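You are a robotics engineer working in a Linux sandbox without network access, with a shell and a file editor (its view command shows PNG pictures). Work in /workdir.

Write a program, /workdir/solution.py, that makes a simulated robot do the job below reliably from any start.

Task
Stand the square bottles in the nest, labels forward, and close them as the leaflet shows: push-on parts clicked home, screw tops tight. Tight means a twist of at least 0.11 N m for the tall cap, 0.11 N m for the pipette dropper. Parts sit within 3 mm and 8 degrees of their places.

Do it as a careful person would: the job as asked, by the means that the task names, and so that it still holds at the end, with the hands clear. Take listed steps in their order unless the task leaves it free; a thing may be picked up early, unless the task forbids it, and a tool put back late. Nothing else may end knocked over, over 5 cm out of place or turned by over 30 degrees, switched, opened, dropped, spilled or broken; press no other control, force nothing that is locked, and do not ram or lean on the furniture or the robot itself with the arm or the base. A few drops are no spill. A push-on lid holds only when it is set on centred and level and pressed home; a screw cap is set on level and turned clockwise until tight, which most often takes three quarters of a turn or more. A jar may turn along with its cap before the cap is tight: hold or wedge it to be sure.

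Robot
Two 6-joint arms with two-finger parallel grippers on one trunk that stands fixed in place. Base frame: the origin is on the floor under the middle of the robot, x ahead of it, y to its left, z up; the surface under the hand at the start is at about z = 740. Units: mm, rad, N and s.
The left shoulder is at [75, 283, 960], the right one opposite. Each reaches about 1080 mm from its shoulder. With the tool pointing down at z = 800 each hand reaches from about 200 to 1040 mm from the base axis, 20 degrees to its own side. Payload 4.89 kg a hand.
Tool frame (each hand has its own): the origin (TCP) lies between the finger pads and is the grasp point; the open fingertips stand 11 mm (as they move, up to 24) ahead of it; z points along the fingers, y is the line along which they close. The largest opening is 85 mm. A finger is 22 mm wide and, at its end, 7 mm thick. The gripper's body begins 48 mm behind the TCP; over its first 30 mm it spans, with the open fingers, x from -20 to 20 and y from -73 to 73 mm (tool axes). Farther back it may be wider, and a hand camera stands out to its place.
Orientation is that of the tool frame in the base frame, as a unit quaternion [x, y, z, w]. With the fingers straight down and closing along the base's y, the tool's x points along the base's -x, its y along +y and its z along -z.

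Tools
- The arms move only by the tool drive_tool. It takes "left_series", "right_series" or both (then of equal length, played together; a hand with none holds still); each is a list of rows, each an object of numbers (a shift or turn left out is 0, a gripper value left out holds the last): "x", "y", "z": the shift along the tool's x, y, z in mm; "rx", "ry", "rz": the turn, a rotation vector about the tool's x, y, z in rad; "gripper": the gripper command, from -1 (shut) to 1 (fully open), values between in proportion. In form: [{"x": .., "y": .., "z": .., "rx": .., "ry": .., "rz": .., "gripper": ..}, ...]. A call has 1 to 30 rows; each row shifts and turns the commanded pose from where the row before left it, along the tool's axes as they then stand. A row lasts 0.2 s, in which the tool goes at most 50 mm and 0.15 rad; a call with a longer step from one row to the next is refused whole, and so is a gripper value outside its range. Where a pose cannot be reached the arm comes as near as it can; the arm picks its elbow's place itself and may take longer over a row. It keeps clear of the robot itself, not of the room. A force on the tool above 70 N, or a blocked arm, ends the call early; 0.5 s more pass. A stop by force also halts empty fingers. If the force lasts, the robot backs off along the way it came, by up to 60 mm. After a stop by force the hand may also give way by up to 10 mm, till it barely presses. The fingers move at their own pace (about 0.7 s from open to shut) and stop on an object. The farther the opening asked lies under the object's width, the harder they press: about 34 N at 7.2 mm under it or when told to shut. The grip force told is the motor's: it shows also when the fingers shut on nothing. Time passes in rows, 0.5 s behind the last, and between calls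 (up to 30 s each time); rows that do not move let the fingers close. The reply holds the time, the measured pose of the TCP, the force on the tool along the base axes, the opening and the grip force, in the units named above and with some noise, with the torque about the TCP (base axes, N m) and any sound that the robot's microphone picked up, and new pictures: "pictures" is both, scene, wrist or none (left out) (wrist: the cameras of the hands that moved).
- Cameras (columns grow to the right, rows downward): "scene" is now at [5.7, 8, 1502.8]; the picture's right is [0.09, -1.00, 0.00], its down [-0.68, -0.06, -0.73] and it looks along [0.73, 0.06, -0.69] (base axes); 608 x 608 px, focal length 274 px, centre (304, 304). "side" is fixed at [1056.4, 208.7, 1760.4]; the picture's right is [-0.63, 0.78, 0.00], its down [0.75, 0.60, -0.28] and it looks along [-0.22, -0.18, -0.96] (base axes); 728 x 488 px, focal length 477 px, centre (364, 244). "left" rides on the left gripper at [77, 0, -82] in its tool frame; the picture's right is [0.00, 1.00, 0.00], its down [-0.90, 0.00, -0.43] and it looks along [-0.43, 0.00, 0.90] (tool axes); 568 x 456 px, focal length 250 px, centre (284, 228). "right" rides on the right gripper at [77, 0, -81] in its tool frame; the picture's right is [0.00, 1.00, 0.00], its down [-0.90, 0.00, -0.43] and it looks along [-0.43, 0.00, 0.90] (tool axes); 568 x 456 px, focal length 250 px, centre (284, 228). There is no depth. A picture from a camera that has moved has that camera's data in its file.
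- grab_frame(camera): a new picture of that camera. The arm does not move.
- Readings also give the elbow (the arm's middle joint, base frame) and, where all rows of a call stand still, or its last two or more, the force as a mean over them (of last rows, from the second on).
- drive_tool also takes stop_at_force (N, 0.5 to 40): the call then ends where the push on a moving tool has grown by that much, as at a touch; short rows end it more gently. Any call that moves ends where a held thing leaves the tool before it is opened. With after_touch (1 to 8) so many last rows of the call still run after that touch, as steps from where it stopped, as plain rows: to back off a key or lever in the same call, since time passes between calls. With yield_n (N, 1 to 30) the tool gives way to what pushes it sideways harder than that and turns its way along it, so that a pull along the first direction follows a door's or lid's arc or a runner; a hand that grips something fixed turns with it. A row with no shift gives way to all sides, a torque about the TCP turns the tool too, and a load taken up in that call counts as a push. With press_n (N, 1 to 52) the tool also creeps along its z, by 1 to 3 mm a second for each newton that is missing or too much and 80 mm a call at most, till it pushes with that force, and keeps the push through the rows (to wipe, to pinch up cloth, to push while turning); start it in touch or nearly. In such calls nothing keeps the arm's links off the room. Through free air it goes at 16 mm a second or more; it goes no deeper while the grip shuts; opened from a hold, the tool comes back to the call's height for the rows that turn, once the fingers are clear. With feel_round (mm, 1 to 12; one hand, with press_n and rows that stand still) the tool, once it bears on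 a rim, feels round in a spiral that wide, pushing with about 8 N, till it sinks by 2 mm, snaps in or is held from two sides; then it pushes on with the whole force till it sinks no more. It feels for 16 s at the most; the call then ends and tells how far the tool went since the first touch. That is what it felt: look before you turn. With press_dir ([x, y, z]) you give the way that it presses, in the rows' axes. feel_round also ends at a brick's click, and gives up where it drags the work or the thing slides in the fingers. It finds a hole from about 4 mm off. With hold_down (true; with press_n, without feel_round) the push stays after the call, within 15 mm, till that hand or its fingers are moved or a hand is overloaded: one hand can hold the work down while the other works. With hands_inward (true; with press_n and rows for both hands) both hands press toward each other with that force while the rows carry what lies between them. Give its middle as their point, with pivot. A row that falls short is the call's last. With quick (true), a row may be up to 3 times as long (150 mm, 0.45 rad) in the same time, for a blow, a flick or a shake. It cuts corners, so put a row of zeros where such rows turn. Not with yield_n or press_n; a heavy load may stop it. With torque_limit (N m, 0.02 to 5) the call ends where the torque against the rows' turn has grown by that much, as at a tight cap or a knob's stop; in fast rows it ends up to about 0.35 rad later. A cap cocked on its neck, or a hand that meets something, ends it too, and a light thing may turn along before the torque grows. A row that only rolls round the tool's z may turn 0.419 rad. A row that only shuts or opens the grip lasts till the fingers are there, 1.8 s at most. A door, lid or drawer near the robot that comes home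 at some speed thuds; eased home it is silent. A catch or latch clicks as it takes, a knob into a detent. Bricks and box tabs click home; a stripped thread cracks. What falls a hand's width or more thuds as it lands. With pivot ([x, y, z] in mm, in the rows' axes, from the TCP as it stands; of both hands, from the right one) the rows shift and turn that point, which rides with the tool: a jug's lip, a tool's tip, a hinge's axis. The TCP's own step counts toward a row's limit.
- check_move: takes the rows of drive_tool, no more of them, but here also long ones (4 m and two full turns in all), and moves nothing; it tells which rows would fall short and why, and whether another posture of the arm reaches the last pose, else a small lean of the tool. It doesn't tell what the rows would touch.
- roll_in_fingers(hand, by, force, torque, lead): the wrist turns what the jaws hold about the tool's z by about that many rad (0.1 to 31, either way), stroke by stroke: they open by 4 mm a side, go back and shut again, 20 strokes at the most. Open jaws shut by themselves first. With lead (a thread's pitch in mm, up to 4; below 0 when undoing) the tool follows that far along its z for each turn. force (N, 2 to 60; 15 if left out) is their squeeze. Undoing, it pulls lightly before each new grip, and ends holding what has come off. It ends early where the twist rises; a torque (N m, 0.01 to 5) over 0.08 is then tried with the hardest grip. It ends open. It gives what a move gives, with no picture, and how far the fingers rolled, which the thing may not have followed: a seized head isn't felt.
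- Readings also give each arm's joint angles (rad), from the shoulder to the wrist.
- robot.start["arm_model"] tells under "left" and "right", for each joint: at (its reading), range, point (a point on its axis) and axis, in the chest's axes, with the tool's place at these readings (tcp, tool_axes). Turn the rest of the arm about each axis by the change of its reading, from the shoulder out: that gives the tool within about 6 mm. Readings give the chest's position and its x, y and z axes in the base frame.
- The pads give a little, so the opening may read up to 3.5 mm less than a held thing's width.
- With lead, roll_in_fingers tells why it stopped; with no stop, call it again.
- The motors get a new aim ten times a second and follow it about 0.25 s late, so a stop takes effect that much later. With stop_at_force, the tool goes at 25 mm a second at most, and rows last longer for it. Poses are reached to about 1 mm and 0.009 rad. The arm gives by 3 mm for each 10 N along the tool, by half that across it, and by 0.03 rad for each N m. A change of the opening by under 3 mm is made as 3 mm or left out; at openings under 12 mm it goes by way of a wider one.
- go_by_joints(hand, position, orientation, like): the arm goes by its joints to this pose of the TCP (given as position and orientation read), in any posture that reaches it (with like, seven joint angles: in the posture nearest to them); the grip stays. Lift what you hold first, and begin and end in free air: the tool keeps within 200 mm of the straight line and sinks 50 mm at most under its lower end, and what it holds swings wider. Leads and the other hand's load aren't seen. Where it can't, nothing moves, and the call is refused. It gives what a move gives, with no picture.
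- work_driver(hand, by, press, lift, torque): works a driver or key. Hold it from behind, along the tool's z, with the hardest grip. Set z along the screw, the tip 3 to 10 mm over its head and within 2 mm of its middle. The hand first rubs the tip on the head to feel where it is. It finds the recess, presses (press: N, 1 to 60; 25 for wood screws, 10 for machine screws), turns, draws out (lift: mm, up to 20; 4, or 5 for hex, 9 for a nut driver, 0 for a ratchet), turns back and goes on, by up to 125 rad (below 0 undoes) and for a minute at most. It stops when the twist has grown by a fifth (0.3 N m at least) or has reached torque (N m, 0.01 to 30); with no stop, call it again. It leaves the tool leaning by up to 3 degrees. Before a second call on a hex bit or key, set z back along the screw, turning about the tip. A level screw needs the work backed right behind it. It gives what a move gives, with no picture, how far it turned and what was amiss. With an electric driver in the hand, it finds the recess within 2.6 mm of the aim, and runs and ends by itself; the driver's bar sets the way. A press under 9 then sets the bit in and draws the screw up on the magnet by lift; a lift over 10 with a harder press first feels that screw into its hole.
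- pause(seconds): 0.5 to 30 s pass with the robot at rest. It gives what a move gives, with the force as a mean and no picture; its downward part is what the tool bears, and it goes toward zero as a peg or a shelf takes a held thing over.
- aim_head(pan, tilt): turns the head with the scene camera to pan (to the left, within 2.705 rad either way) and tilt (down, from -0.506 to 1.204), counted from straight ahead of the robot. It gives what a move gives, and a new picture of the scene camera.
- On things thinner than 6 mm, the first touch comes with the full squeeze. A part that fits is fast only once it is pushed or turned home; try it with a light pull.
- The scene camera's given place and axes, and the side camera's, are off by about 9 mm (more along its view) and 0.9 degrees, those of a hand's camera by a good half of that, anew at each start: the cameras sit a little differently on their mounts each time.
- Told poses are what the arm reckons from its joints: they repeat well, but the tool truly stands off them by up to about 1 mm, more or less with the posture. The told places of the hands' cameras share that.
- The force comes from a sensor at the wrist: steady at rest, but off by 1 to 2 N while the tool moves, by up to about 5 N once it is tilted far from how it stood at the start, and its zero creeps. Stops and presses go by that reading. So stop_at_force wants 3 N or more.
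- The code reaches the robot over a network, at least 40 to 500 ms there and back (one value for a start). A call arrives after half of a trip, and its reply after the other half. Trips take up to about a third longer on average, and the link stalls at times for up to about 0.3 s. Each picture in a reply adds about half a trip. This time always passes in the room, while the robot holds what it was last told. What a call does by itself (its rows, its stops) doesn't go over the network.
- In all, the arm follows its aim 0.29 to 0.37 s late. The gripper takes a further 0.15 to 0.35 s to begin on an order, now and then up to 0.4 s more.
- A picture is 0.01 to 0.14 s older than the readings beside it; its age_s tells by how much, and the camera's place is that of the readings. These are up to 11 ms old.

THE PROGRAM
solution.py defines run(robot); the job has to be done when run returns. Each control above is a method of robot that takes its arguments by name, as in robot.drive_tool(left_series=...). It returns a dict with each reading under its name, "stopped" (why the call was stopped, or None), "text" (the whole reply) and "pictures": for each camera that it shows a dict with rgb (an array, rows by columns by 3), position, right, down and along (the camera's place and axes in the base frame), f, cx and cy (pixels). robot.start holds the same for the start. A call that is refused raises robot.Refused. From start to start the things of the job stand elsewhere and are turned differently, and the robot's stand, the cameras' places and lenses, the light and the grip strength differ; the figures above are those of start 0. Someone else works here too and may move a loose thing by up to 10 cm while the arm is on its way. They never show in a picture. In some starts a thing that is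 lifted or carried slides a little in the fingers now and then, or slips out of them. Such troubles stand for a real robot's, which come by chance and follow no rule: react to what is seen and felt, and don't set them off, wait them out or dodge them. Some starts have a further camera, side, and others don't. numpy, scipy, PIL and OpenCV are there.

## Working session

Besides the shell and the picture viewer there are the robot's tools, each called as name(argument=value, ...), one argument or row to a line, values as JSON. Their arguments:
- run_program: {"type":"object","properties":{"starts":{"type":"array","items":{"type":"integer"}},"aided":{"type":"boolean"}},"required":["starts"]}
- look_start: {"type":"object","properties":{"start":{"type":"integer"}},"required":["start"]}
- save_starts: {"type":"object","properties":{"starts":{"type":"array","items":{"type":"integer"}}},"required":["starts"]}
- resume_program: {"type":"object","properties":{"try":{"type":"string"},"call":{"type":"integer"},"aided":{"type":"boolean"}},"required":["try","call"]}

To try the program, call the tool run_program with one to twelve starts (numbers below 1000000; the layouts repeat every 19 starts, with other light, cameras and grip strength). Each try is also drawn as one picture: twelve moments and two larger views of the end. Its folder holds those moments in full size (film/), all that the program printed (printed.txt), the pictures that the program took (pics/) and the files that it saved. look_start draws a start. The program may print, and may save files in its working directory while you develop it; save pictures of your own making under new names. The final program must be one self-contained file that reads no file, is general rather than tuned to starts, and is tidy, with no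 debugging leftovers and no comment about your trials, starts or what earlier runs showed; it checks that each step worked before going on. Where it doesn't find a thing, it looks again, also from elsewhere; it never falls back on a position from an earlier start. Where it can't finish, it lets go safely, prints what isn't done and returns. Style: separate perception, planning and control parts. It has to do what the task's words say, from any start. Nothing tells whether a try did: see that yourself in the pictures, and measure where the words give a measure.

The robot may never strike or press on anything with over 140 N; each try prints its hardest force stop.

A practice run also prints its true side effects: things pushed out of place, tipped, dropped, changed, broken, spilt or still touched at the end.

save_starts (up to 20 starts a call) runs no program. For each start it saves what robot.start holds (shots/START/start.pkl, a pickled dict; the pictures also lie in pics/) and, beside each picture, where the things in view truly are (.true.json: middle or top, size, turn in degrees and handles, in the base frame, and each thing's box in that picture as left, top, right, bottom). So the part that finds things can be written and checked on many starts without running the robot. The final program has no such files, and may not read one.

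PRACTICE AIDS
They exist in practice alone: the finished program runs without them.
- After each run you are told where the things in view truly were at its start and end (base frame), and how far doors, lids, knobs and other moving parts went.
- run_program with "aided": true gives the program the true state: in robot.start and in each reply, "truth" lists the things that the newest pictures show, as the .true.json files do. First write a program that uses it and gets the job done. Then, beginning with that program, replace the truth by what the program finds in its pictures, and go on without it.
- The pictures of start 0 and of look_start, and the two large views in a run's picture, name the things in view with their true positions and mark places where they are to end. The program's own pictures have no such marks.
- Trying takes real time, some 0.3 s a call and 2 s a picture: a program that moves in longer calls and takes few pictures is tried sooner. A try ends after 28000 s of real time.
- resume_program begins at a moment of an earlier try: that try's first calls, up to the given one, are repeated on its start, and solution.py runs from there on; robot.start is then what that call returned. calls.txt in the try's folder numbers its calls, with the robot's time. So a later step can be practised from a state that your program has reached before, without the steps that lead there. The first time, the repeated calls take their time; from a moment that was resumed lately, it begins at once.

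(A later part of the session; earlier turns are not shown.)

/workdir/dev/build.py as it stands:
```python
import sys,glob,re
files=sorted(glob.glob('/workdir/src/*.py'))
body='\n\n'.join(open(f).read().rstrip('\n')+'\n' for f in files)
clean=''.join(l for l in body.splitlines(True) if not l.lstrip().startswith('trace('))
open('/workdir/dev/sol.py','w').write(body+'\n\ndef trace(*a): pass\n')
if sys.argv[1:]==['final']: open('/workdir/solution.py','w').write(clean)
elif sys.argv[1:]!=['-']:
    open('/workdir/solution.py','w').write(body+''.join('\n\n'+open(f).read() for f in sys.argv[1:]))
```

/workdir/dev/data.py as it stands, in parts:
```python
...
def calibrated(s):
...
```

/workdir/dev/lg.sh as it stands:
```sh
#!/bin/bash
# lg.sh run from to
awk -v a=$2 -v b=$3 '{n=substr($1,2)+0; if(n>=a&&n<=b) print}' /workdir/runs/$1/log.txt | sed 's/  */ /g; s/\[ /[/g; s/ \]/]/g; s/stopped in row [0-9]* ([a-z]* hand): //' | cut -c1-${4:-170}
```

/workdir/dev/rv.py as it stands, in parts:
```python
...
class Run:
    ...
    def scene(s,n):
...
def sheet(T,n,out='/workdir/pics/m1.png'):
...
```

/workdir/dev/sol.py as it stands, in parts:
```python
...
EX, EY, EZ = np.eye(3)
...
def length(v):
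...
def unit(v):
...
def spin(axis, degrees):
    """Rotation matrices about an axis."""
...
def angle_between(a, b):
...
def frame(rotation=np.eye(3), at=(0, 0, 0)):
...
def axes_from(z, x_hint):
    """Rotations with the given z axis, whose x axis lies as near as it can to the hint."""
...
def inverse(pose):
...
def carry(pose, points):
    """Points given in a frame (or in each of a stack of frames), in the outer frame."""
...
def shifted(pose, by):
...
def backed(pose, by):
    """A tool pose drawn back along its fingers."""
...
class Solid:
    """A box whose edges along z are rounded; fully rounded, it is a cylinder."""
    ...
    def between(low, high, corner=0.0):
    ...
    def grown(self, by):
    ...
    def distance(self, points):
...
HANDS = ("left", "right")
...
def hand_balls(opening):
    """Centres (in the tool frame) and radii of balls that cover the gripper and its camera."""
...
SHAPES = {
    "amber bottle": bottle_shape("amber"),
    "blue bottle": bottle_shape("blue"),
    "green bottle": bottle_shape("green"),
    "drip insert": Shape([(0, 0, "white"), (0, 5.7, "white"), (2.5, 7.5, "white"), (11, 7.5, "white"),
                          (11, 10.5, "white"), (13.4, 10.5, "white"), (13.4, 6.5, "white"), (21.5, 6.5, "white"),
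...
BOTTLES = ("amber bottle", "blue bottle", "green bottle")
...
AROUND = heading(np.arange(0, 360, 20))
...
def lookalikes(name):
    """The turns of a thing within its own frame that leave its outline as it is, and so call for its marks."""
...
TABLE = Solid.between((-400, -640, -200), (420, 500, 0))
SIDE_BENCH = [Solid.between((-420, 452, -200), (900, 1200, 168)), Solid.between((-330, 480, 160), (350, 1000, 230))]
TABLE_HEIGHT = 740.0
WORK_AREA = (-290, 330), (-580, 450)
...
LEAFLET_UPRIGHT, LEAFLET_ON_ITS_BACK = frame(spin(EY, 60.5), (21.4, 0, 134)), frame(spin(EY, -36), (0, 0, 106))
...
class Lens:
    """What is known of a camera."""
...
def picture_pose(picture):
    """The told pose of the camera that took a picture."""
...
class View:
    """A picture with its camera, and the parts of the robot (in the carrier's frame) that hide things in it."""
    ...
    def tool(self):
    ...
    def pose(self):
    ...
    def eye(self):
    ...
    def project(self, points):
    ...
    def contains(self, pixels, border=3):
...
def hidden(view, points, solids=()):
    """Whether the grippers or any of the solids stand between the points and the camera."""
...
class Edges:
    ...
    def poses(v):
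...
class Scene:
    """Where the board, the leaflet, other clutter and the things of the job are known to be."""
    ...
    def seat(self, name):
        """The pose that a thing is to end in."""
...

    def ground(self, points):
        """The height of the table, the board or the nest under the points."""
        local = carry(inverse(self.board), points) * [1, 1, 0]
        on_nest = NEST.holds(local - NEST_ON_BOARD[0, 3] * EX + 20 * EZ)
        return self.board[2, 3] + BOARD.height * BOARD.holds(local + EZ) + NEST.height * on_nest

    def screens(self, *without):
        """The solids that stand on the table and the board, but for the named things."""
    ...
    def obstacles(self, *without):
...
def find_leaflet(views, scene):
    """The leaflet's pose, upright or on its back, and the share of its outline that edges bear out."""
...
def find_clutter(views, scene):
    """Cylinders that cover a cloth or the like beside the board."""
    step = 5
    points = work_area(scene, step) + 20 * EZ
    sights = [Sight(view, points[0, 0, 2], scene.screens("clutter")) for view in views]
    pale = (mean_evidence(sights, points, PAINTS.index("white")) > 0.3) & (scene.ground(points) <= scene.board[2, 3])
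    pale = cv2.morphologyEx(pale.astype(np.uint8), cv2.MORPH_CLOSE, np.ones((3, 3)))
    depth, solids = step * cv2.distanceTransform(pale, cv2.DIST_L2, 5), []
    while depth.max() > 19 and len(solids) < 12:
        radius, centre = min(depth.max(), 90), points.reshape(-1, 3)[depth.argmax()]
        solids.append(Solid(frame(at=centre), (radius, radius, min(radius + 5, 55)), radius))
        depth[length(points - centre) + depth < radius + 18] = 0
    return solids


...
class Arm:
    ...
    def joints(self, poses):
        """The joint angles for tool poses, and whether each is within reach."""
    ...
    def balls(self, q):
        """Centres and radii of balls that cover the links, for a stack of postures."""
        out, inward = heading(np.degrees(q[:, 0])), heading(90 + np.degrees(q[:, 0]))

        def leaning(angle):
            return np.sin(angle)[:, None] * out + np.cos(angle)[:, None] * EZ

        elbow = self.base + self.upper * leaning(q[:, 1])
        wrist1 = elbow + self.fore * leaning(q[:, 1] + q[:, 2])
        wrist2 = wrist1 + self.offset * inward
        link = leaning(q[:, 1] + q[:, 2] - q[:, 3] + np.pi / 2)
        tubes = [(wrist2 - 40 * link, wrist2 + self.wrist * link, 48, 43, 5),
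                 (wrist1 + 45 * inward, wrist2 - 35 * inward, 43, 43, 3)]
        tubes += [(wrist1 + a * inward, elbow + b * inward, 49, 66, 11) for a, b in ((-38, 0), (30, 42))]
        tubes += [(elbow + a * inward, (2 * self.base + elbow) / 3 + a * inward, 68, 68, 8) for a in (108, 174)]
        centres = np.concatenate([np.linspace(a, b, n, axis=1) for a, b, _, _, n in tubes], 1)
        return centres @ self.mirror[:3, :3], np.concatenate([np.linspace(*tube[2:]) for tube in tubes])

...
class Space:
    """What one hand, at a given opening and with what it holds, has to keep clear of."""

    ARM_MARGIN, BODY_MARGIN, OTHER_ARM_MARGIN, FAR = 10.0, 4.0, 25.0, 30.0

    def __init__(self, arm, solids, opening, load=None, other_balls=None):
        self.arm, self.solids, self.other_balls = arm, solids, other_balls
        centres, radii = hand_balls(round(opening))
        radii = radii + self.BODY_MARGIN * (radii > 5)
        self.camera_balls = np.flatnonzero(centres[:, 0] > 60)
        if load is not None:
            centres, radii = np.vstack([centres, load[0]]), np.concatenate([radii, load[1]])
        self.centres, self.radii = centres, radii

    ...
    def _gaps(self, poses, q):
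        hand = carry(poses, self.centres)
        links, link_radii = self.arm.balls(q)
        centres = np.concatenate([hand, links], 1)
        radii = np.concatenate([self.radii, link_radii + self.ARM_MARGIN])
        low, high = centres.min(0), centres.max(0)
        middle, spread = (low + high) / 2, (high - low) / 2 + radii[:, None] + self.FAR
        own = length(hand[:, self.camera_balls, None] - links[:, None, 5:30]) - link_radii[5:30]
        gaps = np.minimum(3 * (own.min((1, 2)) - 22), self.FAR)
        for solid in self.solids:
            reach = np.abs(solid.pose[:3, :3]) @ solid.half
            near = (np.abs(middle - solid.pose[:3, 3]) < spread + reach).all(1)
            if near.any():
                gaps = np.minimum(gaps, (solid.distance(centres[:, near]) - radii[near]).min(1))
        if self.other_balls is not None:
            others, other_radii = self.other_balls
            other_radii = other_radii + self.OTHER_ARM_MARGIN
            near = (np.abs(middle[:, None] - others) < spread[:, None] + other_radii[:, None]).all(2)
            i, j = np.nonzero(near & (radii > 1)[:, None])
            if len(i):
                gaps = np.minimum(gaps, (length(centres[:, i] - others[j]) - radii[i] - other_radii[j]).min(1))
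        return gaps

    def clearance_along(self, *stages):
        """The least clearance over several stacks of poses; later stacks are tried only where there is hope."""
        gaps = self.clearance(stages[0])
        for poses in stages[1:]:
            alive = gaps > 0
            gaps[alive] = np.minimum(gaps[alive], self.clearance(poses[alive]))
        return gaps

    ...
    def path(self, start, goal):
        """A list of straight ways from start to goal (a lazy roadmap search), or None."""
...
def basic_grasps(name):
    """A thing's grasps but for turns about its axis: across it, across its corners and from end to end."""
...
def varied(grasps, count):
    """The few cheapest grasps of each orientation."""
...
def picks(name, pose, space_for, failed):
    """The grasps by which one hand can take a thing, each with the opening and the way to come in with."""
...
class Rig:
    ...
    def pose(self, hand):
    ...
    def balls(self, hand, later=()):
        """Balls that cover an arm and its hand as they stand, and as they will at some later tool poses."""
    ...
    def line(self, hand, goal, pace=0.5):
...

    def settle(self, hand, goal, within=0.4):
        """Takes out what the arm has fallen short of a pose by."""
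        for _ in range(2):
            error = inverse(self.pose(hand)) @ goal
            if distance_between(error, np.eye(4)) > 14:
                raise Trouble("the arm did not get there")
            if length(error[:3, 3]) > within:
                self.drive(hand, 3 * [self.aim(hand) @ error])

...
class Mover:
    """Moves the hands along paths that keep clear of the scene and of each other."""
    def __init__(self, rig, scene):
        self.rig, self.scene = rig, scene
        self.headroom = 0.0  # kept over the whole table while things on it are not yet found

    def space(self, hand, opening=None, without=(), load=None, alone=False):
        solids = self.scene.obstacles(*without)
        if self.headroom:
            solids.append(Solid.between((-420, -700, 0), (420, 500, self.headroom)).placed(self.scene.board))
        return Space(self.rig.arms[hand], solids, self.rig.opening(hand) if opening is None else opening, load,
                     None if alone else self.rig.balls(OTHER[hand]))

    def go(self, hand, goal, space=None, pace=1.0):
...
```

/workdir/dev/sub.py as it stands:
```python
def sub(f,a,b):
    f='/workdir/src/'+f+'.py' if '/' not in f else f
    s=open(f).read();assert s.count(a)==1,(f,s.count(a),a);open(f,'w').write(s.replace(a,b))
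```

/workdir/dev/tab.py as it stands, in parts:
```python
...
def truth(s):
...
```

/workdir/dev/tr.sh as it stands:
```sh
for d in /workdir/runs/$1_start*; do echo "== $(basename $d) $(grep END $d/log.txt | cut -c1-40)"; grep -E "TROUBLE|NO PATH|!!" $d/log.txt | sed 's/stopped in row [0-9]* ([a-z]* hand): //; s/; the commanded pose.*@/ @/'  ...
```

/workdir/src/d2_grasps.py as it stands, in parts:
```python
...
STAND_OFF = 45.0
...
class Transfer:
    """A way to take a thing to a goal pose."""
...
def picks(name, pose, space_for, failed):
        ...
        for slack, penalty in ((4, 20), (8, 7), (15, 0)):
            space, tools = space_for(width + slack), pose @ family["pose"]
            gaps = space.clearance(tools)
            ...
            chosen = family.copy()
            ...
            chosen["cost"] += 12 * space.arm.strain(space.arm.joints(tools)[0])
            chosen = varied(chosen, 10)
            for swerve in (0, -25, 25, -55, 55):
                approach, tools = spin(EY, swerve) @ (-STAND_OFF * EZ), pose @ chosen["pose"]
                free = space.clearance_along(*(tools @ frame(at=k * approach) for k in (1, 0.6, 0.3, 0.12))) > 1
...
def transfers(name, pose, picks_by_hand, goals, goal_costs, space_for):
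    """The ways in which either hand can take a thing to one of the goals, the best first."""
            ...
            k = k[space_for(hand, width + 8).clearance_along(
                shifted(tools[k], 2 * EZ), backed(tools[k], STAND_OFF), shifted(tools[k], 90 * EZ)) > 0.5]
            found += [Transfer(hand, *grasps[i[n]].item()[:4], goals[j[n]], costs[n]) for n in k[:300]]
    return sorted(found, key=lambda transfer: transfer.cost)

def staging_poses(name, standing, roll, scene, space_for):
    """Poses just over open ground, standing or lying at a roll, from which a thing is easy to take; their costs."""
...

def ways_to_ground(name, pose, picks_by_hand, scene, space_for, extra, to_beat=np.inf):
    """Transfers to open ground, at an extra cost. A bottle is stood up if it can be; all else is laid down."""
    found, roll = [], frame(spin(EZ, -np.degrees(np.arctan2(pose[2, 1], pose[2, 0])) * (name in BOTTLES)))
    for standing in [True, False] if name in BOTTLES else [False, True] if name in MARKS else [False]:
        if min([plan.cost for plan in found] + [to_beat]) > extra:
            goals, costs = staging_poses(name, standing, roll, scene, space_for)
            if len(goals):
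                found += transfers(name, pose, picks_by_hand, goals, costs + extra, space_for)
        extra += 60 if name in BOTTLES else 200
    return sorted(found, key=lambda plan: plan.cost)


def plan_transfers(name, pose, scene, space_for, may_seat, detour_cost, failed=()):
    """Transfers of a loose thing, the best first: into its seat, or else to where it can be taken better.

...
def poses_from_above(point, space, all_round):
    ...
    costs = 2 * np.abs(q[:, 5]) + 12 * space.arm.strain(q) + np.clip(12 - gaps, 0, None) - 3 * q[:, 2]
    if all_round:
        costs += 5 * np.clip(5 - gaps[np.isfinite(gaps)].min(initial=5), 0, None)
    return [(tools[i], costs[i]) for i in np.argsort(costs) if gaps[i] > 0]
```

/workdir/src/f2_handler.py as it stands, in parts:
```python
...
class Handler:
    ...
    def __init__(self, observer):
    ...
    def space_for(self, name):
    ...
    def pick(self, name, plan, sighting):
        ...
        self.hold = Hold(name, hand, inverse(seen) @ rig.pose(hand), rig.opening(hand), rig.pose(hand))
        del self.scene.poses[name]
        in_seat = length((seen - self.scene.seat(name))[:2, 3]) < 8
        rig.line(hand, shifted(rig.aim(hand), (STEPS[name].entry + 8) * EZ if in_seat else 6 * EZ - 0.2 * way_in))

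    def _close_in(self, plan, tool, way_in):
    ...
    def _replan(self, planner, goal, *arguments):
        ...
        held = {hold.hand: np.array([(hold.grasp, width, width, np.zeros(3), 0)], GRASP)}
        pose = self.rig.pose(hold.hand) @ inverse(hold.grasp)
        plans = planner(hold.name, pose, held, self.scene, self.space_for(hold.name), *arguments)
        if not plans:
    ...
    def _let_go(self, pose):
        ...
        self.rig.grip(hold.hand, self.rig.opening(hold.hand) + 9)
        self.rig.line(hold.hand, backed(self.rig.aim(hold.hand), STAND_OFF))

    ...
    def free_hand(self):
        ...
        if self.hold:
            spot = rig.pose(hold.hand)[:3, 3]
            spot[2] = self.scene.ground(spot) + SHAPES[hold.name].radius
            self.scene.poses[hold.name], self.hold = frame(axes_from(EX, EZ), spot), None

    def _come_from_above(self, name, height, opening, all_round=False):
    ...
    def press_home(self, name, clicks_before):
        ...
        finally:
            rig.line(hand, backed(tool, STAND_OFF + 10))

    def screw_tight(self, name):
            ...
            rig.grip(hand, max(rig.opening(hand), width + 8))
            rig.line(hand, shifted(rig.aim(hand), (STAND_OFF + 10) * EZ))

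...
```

View /workdir/pics/m1.png

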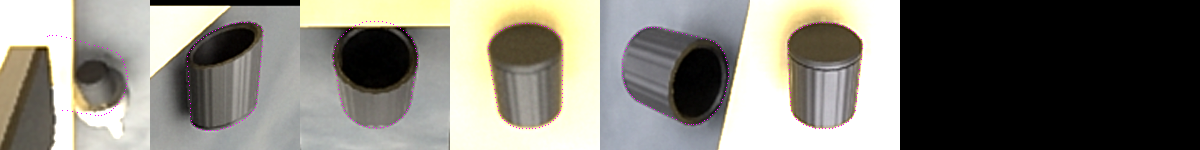

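```bash
cd /workdir && export OMP_NUM_THREADS=1 && python3 - <<'E'
import sys;sys.path.insert(0,'dev')
from sub import sub
sub('b_models','''MARKS["tall cap"] = [(13.2 * out, 6 * out, -EZ) for out in AROUND]''','''MARKS["tall cap"] = [(12.9 * out, 6 * out, -EZ) for out in AROUND]''')
sub('b_models','''for out in AROUND[::3]])
''','''for out in AROUND[::3]])
# The contrast under which marks count as absent, that over which they count as present, and the most that counts.
CONTRASTS = {"tall cap": (0.28, 0.55, 1.5), "dust cap": (0.03, 0.09, 0.6), **dict.fromkeys(BOTTLES, (0.12, 0.25, 0.6))}
''')
sub('c4_search','''    contrast, seen = np.zeros(len(poses)), np.zeros(len(poses))
''','''    contrast, seen, (absent, present, most) = np.zeros(len(poses)), np.zeros(len(poses)), CONTRASTS[name]
''')
sub('c4_search','-0.1, 0.6)','-most / 6, most)')
sub('c4_search','(0.25 if name in BOTTLES else 0.09)','present')
sub('c4_search','(0.12 if name in BOTTLES else 0.03)','absent')
E
python3 dev/build.py -; cat >> dev/rv.py <<'E'
def blame(arm,solids,tool,opening):
    q=arm.joints(tool[None])[0];c,r=arm.balls(q);hc,hr=hand_balls(round(opening));C=np.vstack([c[0],carry(tool,hc)]);Rr=np.r_[r+10,hr+4*(hr>5)]
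    D=np.array([s.distance(C)-Rr for s in solids]);i,j=np.unravel_index(D.argmin(),D.shape);return round(D.min(),1),int(i),('link%d'%j if j<len(r) else 'hand%s'%hc[j-len(r)].round().tolist())
E
cat > dev/t9.py <<'E'
from rv import *
for run,n,name in (('019_start50',298,'dust cap'),('019_start49',46,'amber bottle')):
    R=Run(run);sc=R.scene(n);P=sc.poses[name];sf=lambda h,o:Space(R.arms[h],sc.obstacles(name),o);print(run,P[:3,2],P[:3,3])
    bh={h:picks(name,P,partial(sf,h),[]) for h in HANDS}
    for h,g in bh.items():
        print(h,len(g),Counter(g['width'].round().tolist()),np.sort(g['cost'])[:3],Counter(angle_between(g['pose'][:,:3,2],-EZ).round().tolist()))
    h='left' if n==298 else 'right';g=varied(basic_grasps(name),1);Q=P if n==298 else max(P@lookalikes(name),key=lambda p:p[2,0]+p[2,1])
    for x in g:
        t=backed(Q@x['pose'],3)
        if t[2,2]<-.5 and abs(t[2,1])<.3: print(' %.0f w%.0f'%(angle_between(x['pose'][:3,2],-EZ),x['width']),R.arms[h].joints(t)[1],blame(R.arms[h],sc.obstacles(name),t,x['width']+8),end=';')
    print([(c.pose[:3,3].round(),np.round(c.half)) for c in sc.clutter])
R=Run('019_start52');
for r in R.rec:
    if 355<=r['n']<=366: print(r['n'],r['hand'],blame(R.arms['right'],R.scene(r['n']).obstacles(),r['tools']['right'],30),r['tools']['right'][:3,3],R.arms['right'].joints(r['tools']['right'])[0])
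print(R.scene(360).leaflet)
E
python3 dev/t9.py; dev/lg.sh 019_start52 350 366 120; sed -n 358,364p runs/019_start52/calls.txt | cut -c1-200
```

```text
019_start50 [0.87 0.49 0.03] [890.78 280.79 747.15]
left 0 Counter() [] Counter()
right 0 Counter() [] Counter()
 35 w15 False (np.float64(-78.0), 8, 'link18'); 35 w15 False (np.float64(-78.0), 8, 'link18'); 138 w15 True (np.float64(-40.6), 7, 'link10'); 138 w15 True (np.float64(-40.6), 7, 'link10'); 45 w15 False (np.float64(-68.2), 8, 'link18'); 45 w15 False (np.float64(-66.2), 8, 'link18'); 126 w15 True (np.float64(-56.2), 7, 'link8'); 126 w15 True (np.float64(-56.2), 7, 'link8'); 55 w15 False (np.float64(-58.7), 8, 'link18'); 55 w15 False (np.float64(-58.7), 8, 'link18'); 65 w15 False (np.float64(-54.3), 8, 'link18'); 65 w15 False (np.float64(-54.3), 8, 'link18'); 114 w15 True (np.float64(-47.5), 8, 'link9'); 114 w15 True (np.float64(-47.5), 8, 'link9'); 102 w15 True (np.float64(-51.0), 8, 'link8'); 102 w15 True (np.float64(-51.0), 8, 'link8'); 78 w15 True (np.float64(-8.2), 8, 'link8'); 78 w15 True (np.float64(-11.2), 8, 'link8'); 90 w15 True (np.float64(-31.8), 8, 'link8'); 90 w15 True (np.float64(-22.8), 8, 'link8'); 90 w19 True (np.float64(-25.9), 8, 'link8'); 90 w19 True (np.float64(-31.9), 8, 'link8');[(array([ 720., -575.,  759.]), array([64., 64., 55.])), (array([ 715., -555.,  759.]), array([62., 62., 55.])), (array([ 715., -605.,  759.]), array([54., 54., 55.])), (array([ 720., -640.,  759.]), array([53., 53., 55.])), (array([ 730., -520.,  759.]), array([43., 43., 48.], dtype=float32)), (array([ 740., -495.,  759.]), array([37., 37., 42.], dtype=float32)), (array([ 745., -475.,  759.]), array([35., 35., 40.], dtype=float32)), (array([ 775., -580.,  759.]), array([27., 27., 32.], dtype=float32)), (array([481.,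 150., 759.]), array([20., 20., 25.], dtype=float32)), (array([595., -85., 759.]), array([20., 20., 25.], dtype=float32))]
019_start49 [ 0.01 -1.    0.01] [ 702.15 -446.76  764.42]
left 0 Counter() [] Counter()
right 0 Counter() [] Counter()
 138 w48 True (np.float64(-12.1), 21, 'hand[11.0, -36.0, 20.0]'); 138 w48 True (np.float64(-12.1), 21, 'hand[-11.0, 36.0, 20.0]'); 45 w48 True (np.float64(-52.8), 16, 'hand[82.0, -5.0, -98.0]'); 45 w48 True (np.float64(-38.1), 21, 'hand[-12.0, 36.0, -24.0]'); 126 w48 True (np.float64(-16.1), 21, 'hand[-11.0, 36.0, 20.0]'); 126 w48 True (np.float64(-12.7), 21, 'hand[11.0, -36.0, 20.0]'); 55 w48 True (np.float64(-34.4), 16, 'hand[82.0, -5.0, -98.0]'); 55 w48 True (np.float64(-28.1), 21, 'hand[-12.0, 36.0, -24.0]'); 65 w48 True (np.float64(-28.5), 21, 'hand[12.0, -36.0, -24.0]'); 65 w48 True (np.float64(-28.5), 21, 'hand[-12.0, 36.0, -24.0]'); 114 w48 True (np.float64(-15.1), 21, 'hand[-11.0, 36.0, 20.0]'); 114 w48 True (np.float64(-11.5), 21, 'hand[11.0, -36.0, 20.0]'); 78 w48 True (np.float64(-23.7), 21, 'hand[-12.0, 36.0, -24.0]'); 78 w48 True (np.float64(-17.8), 21, 'hand[12.0, -36.0, -24.0]'); 102 w48 True (np.float64(-16.7), 21, 'hand[12.0, -36.0, -24.0]'); 102 w48 True (np.float64(-13.0), 21, 'hand[-12.0, 36.0, -24.0]'); 90 w48 True (np.float64(-14.6), 21, 'hand[-12.0, 36.0, -24.0]'); 90 w48 True (np.float64(-20.6), 21, 'hand[12.0, -36.0, -24.0]');[(array([ 725., -645.,  760.]), array([69., 69., 55.])), (array([ 715., -615.,  760.]), array([66., 66., 55.])), (array([ 725., -670.,  760.]), array([62., 62., 55.])), (array([ 720., -690.,  760.]), array([60., 60., 55.])), (array([ 725., -580.,  760.]), array([49., 49., 54.], dtype=float32)), (array([ 745., -530.,  760.]), array([40., 40., 45.], dtype=float32)), (array([ 740., -550.,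  760.]), array([38., 38., 43.], dtype=float32)), (array([ 480., -180.,  760.]), array([25., 25., 30.], dtype=float32)), (array([ 500., -175.,  760.]), array([25., 25., 30.], dtype=float32)), (array([ 520., -170.,  760.]), array([25., 25., 30.], dtype=float32)), (array([ 545., -165.,  760.]), array([25., 25., 30.], dtype=float32)), (array([ 570., -160.,  760.]), array([25., 25., 30.], dtype=float32))]
356 left (np.float64(16.0), 40, 'hand[-11.0, -15.0, 23.0]') [846.73 -81.01 919.55] [-0.03  1.22  0.5   0.74  0.34  0.57]
357 right (np.float64(16.0), 40, 'hand[-11.0, -15.0, 23.0]') [846.73 -81.01 919.55] [-0.03  1.22  0.5   0.74  0.34  0.57]
363 left (np.float64(-2.8), 9, 'link38') [ 857.13 -120.91  900.15] [-0.08  1.3   0.38  0.65  0.39  0.5 ]
364 right (np.float64(-2.8), 9, 'link38') [ 857.13 -120.91  900.15] [-0.08  1.3   0.38  0.65  0.39  0.5 ]
[[  0.49   0.01   0.87 570.28]
 [ -0.     1.    -0.   -49.37]
 [ -0.87  -0.     0.49 870.87]
 [  0.     0.     0.     1.  ]]
#350 shut [-0.2 0.1 -0.3]: F [0.2 0.9 0.3] w 14.4 | 
#357 held dust n2 s0.79 at [841. -63.2 916.9] tilt 1 d [-0.7 -0.7 0.2] 1° err [-1. -0.2 0.9] 0
#360 in [0.2 0.4 2.2]: F [-0.1 1.1 2.6] w 14.4 | touch
#362 !! the right upper arm leant on something, up to 17 N
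#364 seated dust n2 s0.95 at [841.2 -60.8 888.7] tilt 1 d [1. 0.1 2.3] 1° err [0.2 -0.8 0.7] 0
358 1126.8 s drive_tool
359 1128.3 s drive_tool
360 1132.5 s drive_tool
361 1134.0 s drive_tool
362 1136.5 s drive_tool
363 1136.7 s grab_frame
364 1137.0 s grab_frame
```

```bash
cd /workdir && python3 - <<'E'
import sys;sys.path.insert(0,'dev')
from tab import truth
T=truth(12);b=T['closure trial board']['centre']
for s in (12,1,3):
  T=truth(s);b=T['closure trial board']['centre']
  for n,t in T.items():
    if any(k in n for k in('stapler','tape','marker','stamp','pad')): print(s,n,[t['centre'][0]-b[0],t['centre'][1]-b[1]],t.get('size'),t.get('yaw'),t.get('foot_top_z'))
E
rm -f pics/m1.png; python3 - <<'E'
import cv2,numpy as np,glob
a=[cv2.imread(f) for f in ('/workdir/shots/12/pics/000_scene.png',)]+[cv2.imread(sorted(glob.glob('/workdir/runs/019_start52/film/*'))[9])]
h=608;cv2.imwrite('/workdir/pics/m1.png',np.hstack([cv2.resize(x,(x.shape[1]*h//x.shape[0],h)) for x in a]))
E
```

```text
12 stapler [20.0, 570.0] [150.0, 38.0, 32.0] -100.0 [900.0, 932.0]
12 marker pen [-220.0, 570.0] [135.0, 20.0, 18.0] -170.0 [900.0, 918.0]
12 stapler arm [20.0, 568.0] None None None
1 stapler [20.0, 570.0] [150.0, 38.0, 32.0] -100.0 [900.0, 932.0]
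1 stapler arm [20.0, 568.0] None None None
1 marker pen [-220.0, 570.0] [135.0, 20.0, 18.0] -170.0 [900.0, 918.0]
3 marker pen [-220.0, 570.0] [135.0, 20.0, 18.0] -170.0 [900.0, 918.0]
3 stapler [20.0, 570.0] [150.0, 38.0, 32.0] -100.0 [900.0, 932.0]
3 stapler arm [20.0, 568.0] None None None
```

View /workdir/pics/m1.png

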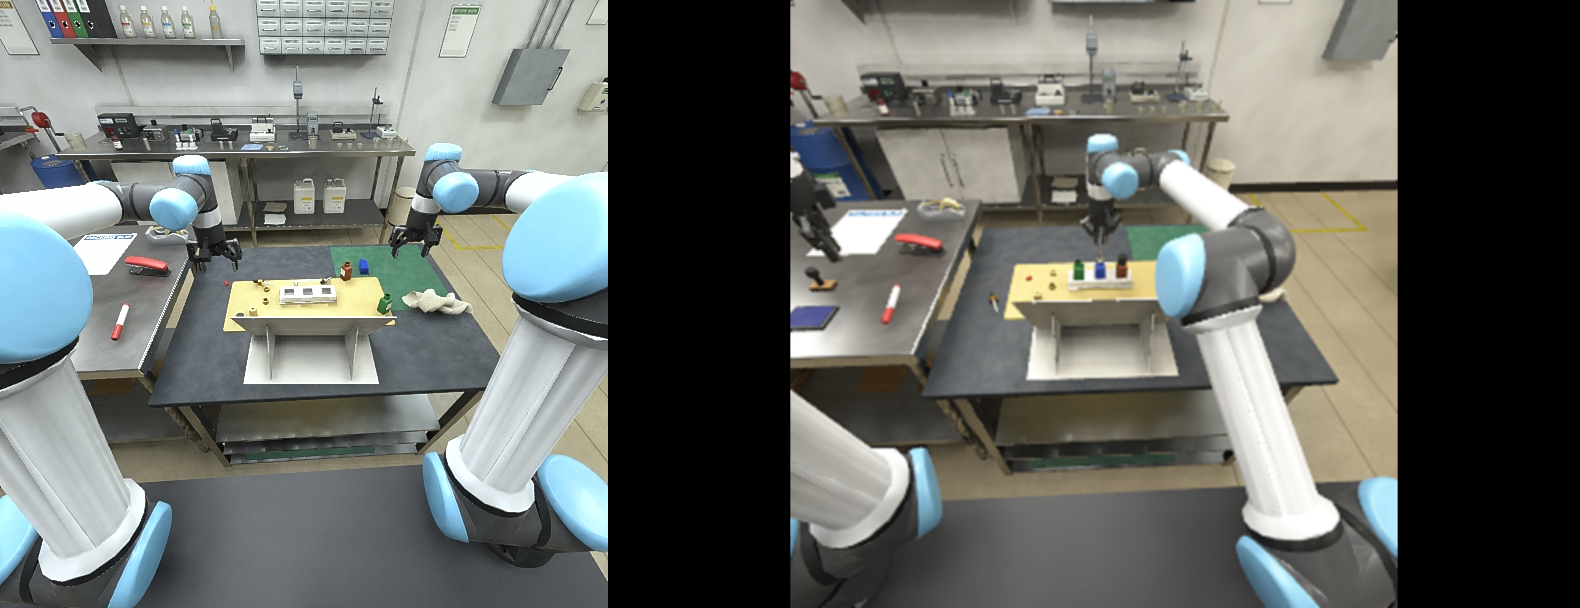

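```bash
cd /workdir && export OMP_NUM_THREADS=1 && for a in "39 62 70" "48 140 149" "51 93 102"; do set -- $a; dev/lg.sh 019_start$1 $2 $3 110 | grep -E "seen|pre"; done; python3 - <<'E'
import sys;sys.path.insert(0,'dev')
from sub import sub
sub('b_models','''SIDE_BENCH = [Solid.between((-420, 452, -200), (900, 1200, 168)), Solid.between((-330, 480, 160), (350, 1000, 230))]
''','''SIDE_BENCH = [Solid.between((-420, 452, -200), (900, 1200, 164)), Solid.between((-330, 485, 160), (350, 1000, 212)),
              Solid.between((170, 475, 160), (350, 1000, 234))]
''')
sub('d1_paths','68, 68, 8)','74, 70, 8)')
sub('d1_paths','''    def __init__(self, arm, solids, opening, load=None, other_balls=None):
        self.arm, self.solids, self.other_balls = arm, solids, other_balls
''','''    def __init__(self, arm, solids, opening, load=None, other_balls=None, arm_margin=10.0):
        self.arm, self.solids, self.other_balls, self.arm_margin = arm, solids, other_balls, arm_margin
''')
sub('d1_paths','ARM_MARGIN, BODY_MARGIN, OTHER_ARM_MARGIN, FAR = 10.0, 4.0','BODY_MARGIN, OTHER_ARM_MARGIN, FAR = 4.0')
sub('d1_paths','''        centres = np.concatenate([hand, links], 1)
        radii = np.concatenate([self.radii, link_radii + self.ARM_MARGIN])
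        low, high = centres.min(0), centres.max(0)
        middle, spread = (low + high) / 2, (high - low) / 2 + radii[:, None] + self.FAR
        own = length(hand[:, self.camera_balls, None] - links[:, None, 5:30]) - link_radii[5:30]
        gaps = np.minimum(3 * (own.min((1, 2)) - 22), self.FAR)
''','''        own = length(hand[:, self.camera_balls, None] - links[:, None, 5:30]) - link_radii[5:30]
        gaps = self._room(np.concatenate([hand, links], 1), np.concatenate([self.radii, link_radii + self.arm_margin]))
        return np.minimum(3 * (own.min((1, 2)) - 22), gaps)

    def _room(self, centres, radii):
        """For each of a stack of sets of balls, the least gap to the solids and to the other arm."""
        low, high = centres.min(0, initial=9e3), centres.max(0, initial=-9e3)
        middle, spread = (low + high) / 2, (high - low) / 2 + radii[:, None] + self.FAR
        gaps = np.full(len(centres), self.FAR)
''')
sub('d1_paths','''    def clearance_along(self, *stages):''','''    def crowding(self, poses):
        """A cost that grows as the arm's links come near anything."""
        links, radii = self.arm.balls(self.arm.joints(poses)[0])
        return (self.FAR - self._room(links, radii)) ** 2 / 10

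    def clearance_along(self, *stages):''')
sub('d2_grasps','''            chosen = varied(chosen, 10)
''','''            chosen = varied(chosen, 10)
            chosen["cost"] += space.crowding(pose @ chosen["pose"])
''')
sub('d2_grasps','''                shifted(tools[k], 2 * EZ), backed(tools[k], STAND_OFF), shifted(tools[k], 90 * EZ)) > 0.5]
            found += [Transfer(hand, *grasps[i[n]].item()[:4], goals[j[n]], costs[n]) for n in k[:300]]
''','''                shifted(tools[k], 2 * EZ), backed(tools[k], STAND_OFF), shifted(tools[k], 90 * EZ)) > 0.5][:400]
            costs[k] += space_for(hand, width).crowding(tools[k])
            found += [Transfer(hand, *grasps[i[n]].item()[:4], goals[j[n]], costs[n]) for n in k]
''')
sub('d2_grasps','''    if all_round:
''','''    costs += space.crowding(tools)
    if all_round:
''')
s=open('src/d2_grasps.py').read()
a=s.index('def ways_to_ground');b=s.index('def plan_transfers')
s=s[:a]+'''def ways_to_ground(name, pose, picks_by_hand, scene, space_for, extra, to_beat=np.inf):
    """Transfers to open ground, at an extra cost. A bottle is stood up if it can be; all else is laid down."""
    rolls = range(0, 360, 90) if abs(pose[2, 2]) > 0.9 else [-np.degrees(np.arctan2(pose[2, 1], pose[2, 0]))]
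    postures = [(False, roll, 60 * (name in BOTTLES)) for roll in rolls]
    postures += [(True, 0, 0 if name in BOTTLES else 200)] * (name in MARKS)
    found = []
    for standing, roll, cost in sorted(postures, key=itemgetter(2)):
        if min([plan.cost for plan in found] + [to_beat]) > extra + cost:
            goals, costs = staging_poses(name, standing, frame(spin(EZ, roll)), scene, space_for)
            found += transfers(name, pose, picks_by_hand, goals, costs + extra + cost, space_for)
    return sorted(found, key=lambda plan: plan.cost)


'''+s[b:]
open('src/d2_grasps.py','w').write(s)
sub('c4_search','''    pale = cv2.morph''','''    pale &= np.min([solid.distance(points) for solid in scene.screens("clutter")], 0) > 5
    pale = cv2.morph''')
sub('c4_search','''    def ground(self, points):''','''    def in_seat(self, name):
        """Whether a thing was last in or right over its seat."""
        return name in self.poses and length((self.poses[name] - self.seat(name))[:3, 3] * [1, 1, 0.3]) < 10

    def note_fall(self, name, point):
        """Notes that a thing is to be looked for on the ground under a point."""
        self.poses[name] = frame(axes_from(EX, EZ), [*point[:2], self.ground(point) + SHAPES[name].radius + 40])

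    def ground(self, points):''')
sub('e_control','''        self.headroom = 0.0  # kept over the whole table while things on it are not yet found
''','''        self.headroom = 0.0  # kept over the whole table while things on it are not yet found
        self.daring = 0.0    # how far into soft clutter the hand may go where there is no other way
''')
sub('e_control','''        solids = self.scene.obstacles(*without)
''','''        solids = self.scene.obstacles("clutter", *without) + [s.grown(-self.daring) for s in self.scene.clutter]
''')
sub('e_control','''self.rig.balls(OTHER[hand]))
''','''self.rig.balls(OTHER[hand]), 10 - self.daring / 3)
''')
sub('e_control','''    def settle(self, hand, goal, within=0.4):''','''    def withdraw(self, hand, goal):
        """Goes straight to a pose, going on if the hand stops where it comes free of a thing."""
        try:
            self.line(hand, goal)
        except Trouble:
            self.line(hand, goal)

    def settle(self, hand, goal, within=0.4):''')
s=open('src/f2_handler.py').read()
s=s.replace('''            rig.line(hand, backed(tool, STAND_OFF + 10))''','''            rig.withdraw(hand, backed(tool, STAND_OFF + 10))''').replace('rig.line(hand, shifted(rig.aim(hand), (STAND_OFF + 10) * EZ))','rig.withdraw(hand, shifted(rig.aim(hand), (STAND_OFF + 10) * EZ))').replace('self.rig.line(hold.hand, backed(','self.rig.withdraw(hold.hand, backed(')
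open('src/f2_handler.py','w').write(s)
sub('f2_handler','''        del self.scene.poses[name]
        in_seat = length((seen - self.scene.seat(name))[:2, 3]) < 8
        rig.line(hand, shifted(rig.aim(hand), (STEPS[name].entry + 8) * EZ if in_seat else 6 * EZ - 0.2 * way_in))
''','''        lift = (STEPS[name].entry + 8) * EZ if self.scene.in_seat(name) else 6 * EZ - 0.2 * way_in
        del self.scene.poses[name]
        rig.line(hand, shifted(rig.aim(hand), lift))
''')
sub('f2_handler','''            spot = rig.pose(hold.hand)[:3, 3]
            spot[2] = self.scene.ground(spot) + SHAPES[hold.name].radius
            self.scene.poses[hold.name], self.hold = frame(axes_from(EX, EZ), spot), None
''','''            self.scene.note_fall(hold.name, rig.pose(hold.hand)[:3, 3])
            self.hold = None
''')
sub('f2_handler','''        pose = self.rig.pose(hold.hand) @ inverse(hold.grasp)
        plans = planner(hold.name, pose, held,''','''        pose = hold.origin @ inverse(hold.grasp)
        plans = planner(hold.name, pose, held,''')
E
dev/lg.sh 019_start39 405 425 140
```

```text
#63 seen amber n1 s0.67 at [608.3 -261.2 772.2] tilt 90 d [-0.4 -0.4 0.8] 0° err [0.3 -0.2 0.2] 90
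#66 pre amber n1 s0.01 at [608.3 -261.2 772.2] tilt 90 d [-0. -0. 0.] 0° err [28.3 -50.2 6.2] 90
#68 seen amber n1 s0.66 at [579.7 -211.4 766.] tilt 89 d [-28.6 49.7 -6.2] 12° err [-0.3 -0.4 -0.] 90
#70 seen amber n1 s0.61 at [580.2 -211. 767.] tilt 89 d [0.6 0.5 1.] 0° err [0.2 0. 1.] 90
#140 seen drip n1 s0.49 at [843.5 128.2 751.7] tilt 89 d [-1.1 0.1 1.1] 1° err [-0.5 1.2 1.7] 90
#144 pre drip n1 s0.01 at [843.5 128.2 751.8] tilt 89 d [-0. 0. 0.1] 0° err [-19.5 44.2 0.8] 87
#146 seen drip n1 s0.48 at [862.9 86. 751.] tilt 86 d [19.4 -42.2 -0.8] 5° err [-0.1 2. -0.] 87
#148 seen drip n1 s0.48 at [862.5 85.5 752.1] tilt 86 d [-0.4 -0.5 1.2] 1° err [-0.5 1.5 1.1] 87
#94 seen blue n1 s0.47 at [574.2 -271.1 759.] tilt 90 d [-0.3 0.3 0.7] 0° err [-0.8 -1.1 1.] 90
#97 pre blue n1 s0.01 at [574.2 -271.1 759.1] tilt 90 d [0. 0. 0.1] 0° err [77.2 -41.1 1.1] 90
#99 seen blue n1 s0.38 at [496.9 -228.4 757.9] tilt 88 d [-77.3 42.7 -1.1] 5° err [-0.1 1.6 -0.1] 90
#101 seen blue n1 s0.45 at [496.7 -230.8 758.9] tilt 90 d [-0.2 -2.4 1.] 3° err [-0.3 -0.8 0.9] 90
#405 pre pipet n1 s0.42 at [732.2 316.1 753.7] tilt 85 d [-0.3 -0.4 0.2] 1° err [-1.8 -1.9 -0.3] 90
#408 shut [0.5 -0.5 0.6]: F [-0.2 1.4 0.5] w 29.1 | 
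#415 held pipet n2 s0.47 at [688.9 63.4 909.2] tilt 6 d [-0.1 0.9 -1.1] 6° err [-0.1 -0.6 -2.8] 6
#415 TROUBLE it sits askew in the fingers @ ['fit', 'set_in', '_replan']
#419 down [-1. -4. -2.4]: F [-0.4 2.2 0.5] w 29.1 | touch
#421 BEGIN pipette dropper real 1117 cpu 75 sim 1223
#424 seen pipet n1 s0.00 at [582.5 2.6 764.2] tilt 90 d [0. 0. 0.] 0° err [1.5 6.6 2.2] 90
```

```bash
cd /workdir && export OMP_NUM_THREADS=1 && python3 dev/build.py - && cat > dev/t9.py <<'E'
from rv import *
from data import *
TT=[]
for s in (7,15):
    V,lens,T,S,B=calibrated(s);sc=Scene();sc.board=B;L,sup=find_leaflet([v for v in V if v.tag in('up','high')],sc)
    print(s,sup,(inverse(B)@L)[:3].round(2).tolist(),T['closure trial leaflet']);print([(v.tag,v.camera) for v in V if v.camera=='left'])
    print({n[:6]:carry(inverse(B),T[n]['centre']).round().tolist() for n in SHAPES if n in T})
    W=[v for v in V if v.camera=='left']
    TT+=[cv2.resize(S['pictures']['scene']['rgb'][150:454,100:479],(568,456)),W[0].rgb,W[2].rgb]
sheet([cv2.resize(t,None,fx=.85,fy=.85) for t in TT],3)
E
rm -f pics/m1.png; python3 dev/t9.py
```

```text
7 0.8981411167872059 [[0.15, -0.99, -0.08, 142.09], [0.85, 0.17, -0.5, 250.93], [0.5, 0.0, 0.86, 115.29]] {'name': 'closure trial leaflet', 'centre': [812.0, 241.0, 835.0], 'size': [420.0, 193.0, 265.0], 'yaw': 170.0, 'tilt': 91, 'foot_top_z': [737.0, 933.0]}
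[('up', 'left'), ('high', 'left'), ('high', 'left'), ('low', 'left'), ('low', 'left'), ('low', 'left'), ('low', 'left'), ('low', 'left'), ('low', 'left'), ('close drip insert', 'left'), ('close dust cap', 'left'), ('close dust cap', 'left'), ('park', 'left')]
{'amber ': [48.0, -166.0, 51.0], 'blue b': [127.0, -184.0, 51.0], 'green ': [-75.0, -209.0, 51.0], 'drip i': [178.0, 52.0, 11.0], 'tall c': [9.0, 281.0, 24.0], 'pour s': [159.0, 103.0, 12.0], 'dust c': [-150.0, 256.0, 8.0], 'pipett': [117.0, 204.0, 22.0]}
15 0.8597264022184933 [[-0.09, -0.99, 0.06, 126.96], [0.8, -0.11, -0.59, 267.96], [0.6, -0.0, 0.8, 100.75]] {'name': 'closure trial leaflet', 'centre': [797.0, 211.0, 820.0], 'size': [420.0, 193.0, 265.0], 'yaw': -174.0, 'tilt': 97, 'foot_top_z': [708.0, 932.0]}
[('up', 'left'), ('high', 'left'), ('high', 'left'), ('low', 'left'), ('low', 'left'), ('low', 'left'), ('low', 'left'), ('low', 'left'), ('low', 'left'), ('close tall cap', 'left'), ('park', 'left')]
{'amber ': [-9.0, -391.0, 20.0], 'blue b': [121.0, -313.0, 51.0], 'green ': [-64.0, -253.0, 51.0], 'tall c': [-60.0, 270.0, 24.0], 'pour s': [227.0, -164.0, 13.0]}
```

View /workdir/pics/m1.png

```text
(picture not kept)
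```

```bash
cd /workdir && export OMP_NUM_THREADS=1
cat > dev/t9.py <<'E'
from rv import *
from data import *
def draw(v,U,c,k,size=420):
    px=v.project(carry(U,c));M=np.array([[k,0,size/2-k*px[0]],[0,k,size/2-k*px[1]]]);im=cv2.warpAffine(v.rgb,M,(size,size),flags=cv2.INTER_CUBIC)
    polys=[[(-97,-210,0),(96,-210,0),(96,210,0),(-97,210,0)]]+[[(-90,y,3),(90,y,3),(-30,y,218)] for y in (-140,140)]
    for P in polys:
        for a,b in zip(P,P[1:]+P[:1]):
            for p in v.project(carry(U,np.linspace(a,b,25)))@M[:,:2].T+M[:,2]: cv2.circle(im,tuple(int(round(x)) for x in p),1,(255,0,255),-1)
    return im
TT=[]
for s in (7,15):
    V,lens,T,S,B=calibrated(s);sc=Scene();sc.board=B;L,sup=find_leaflet([v for v in V if v.tag in('up','high')],sc);U=L@inverse(LEAFLET_UPRIGHT)
    c=np.array([0,210,90.]);W=[v for v in V if v.contains(v.project(carry(U,c)),40) and not hidden(v,carry(U,c)[None])[0]];W.sort(key=lambda v:-unit(v.eye-carry(U,c))@U[:3,1])
    TT+=[draw(v,U,c,length(v.eye-carry(U,c))/200) for v in W[:1]]
V,lens,T,S,B=calibrated(13);sc=Scene();sc.board=B;p=S['pictures']['scene'];v=View(p,np.eye(4),Lens(picture_pose(p)));L,sup=find_leaflet([v for v in V if v.tag in('up','high')],sc);U=L@inverse(LEAFLET_UPRIGHT)
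TT.append(draw(v,U,np.array([0,0,90.]),2.3))
sheet(TT,3)
E
rm -f pics/m1.png; python3 dev/t9.py
```

```text
(no output)
```

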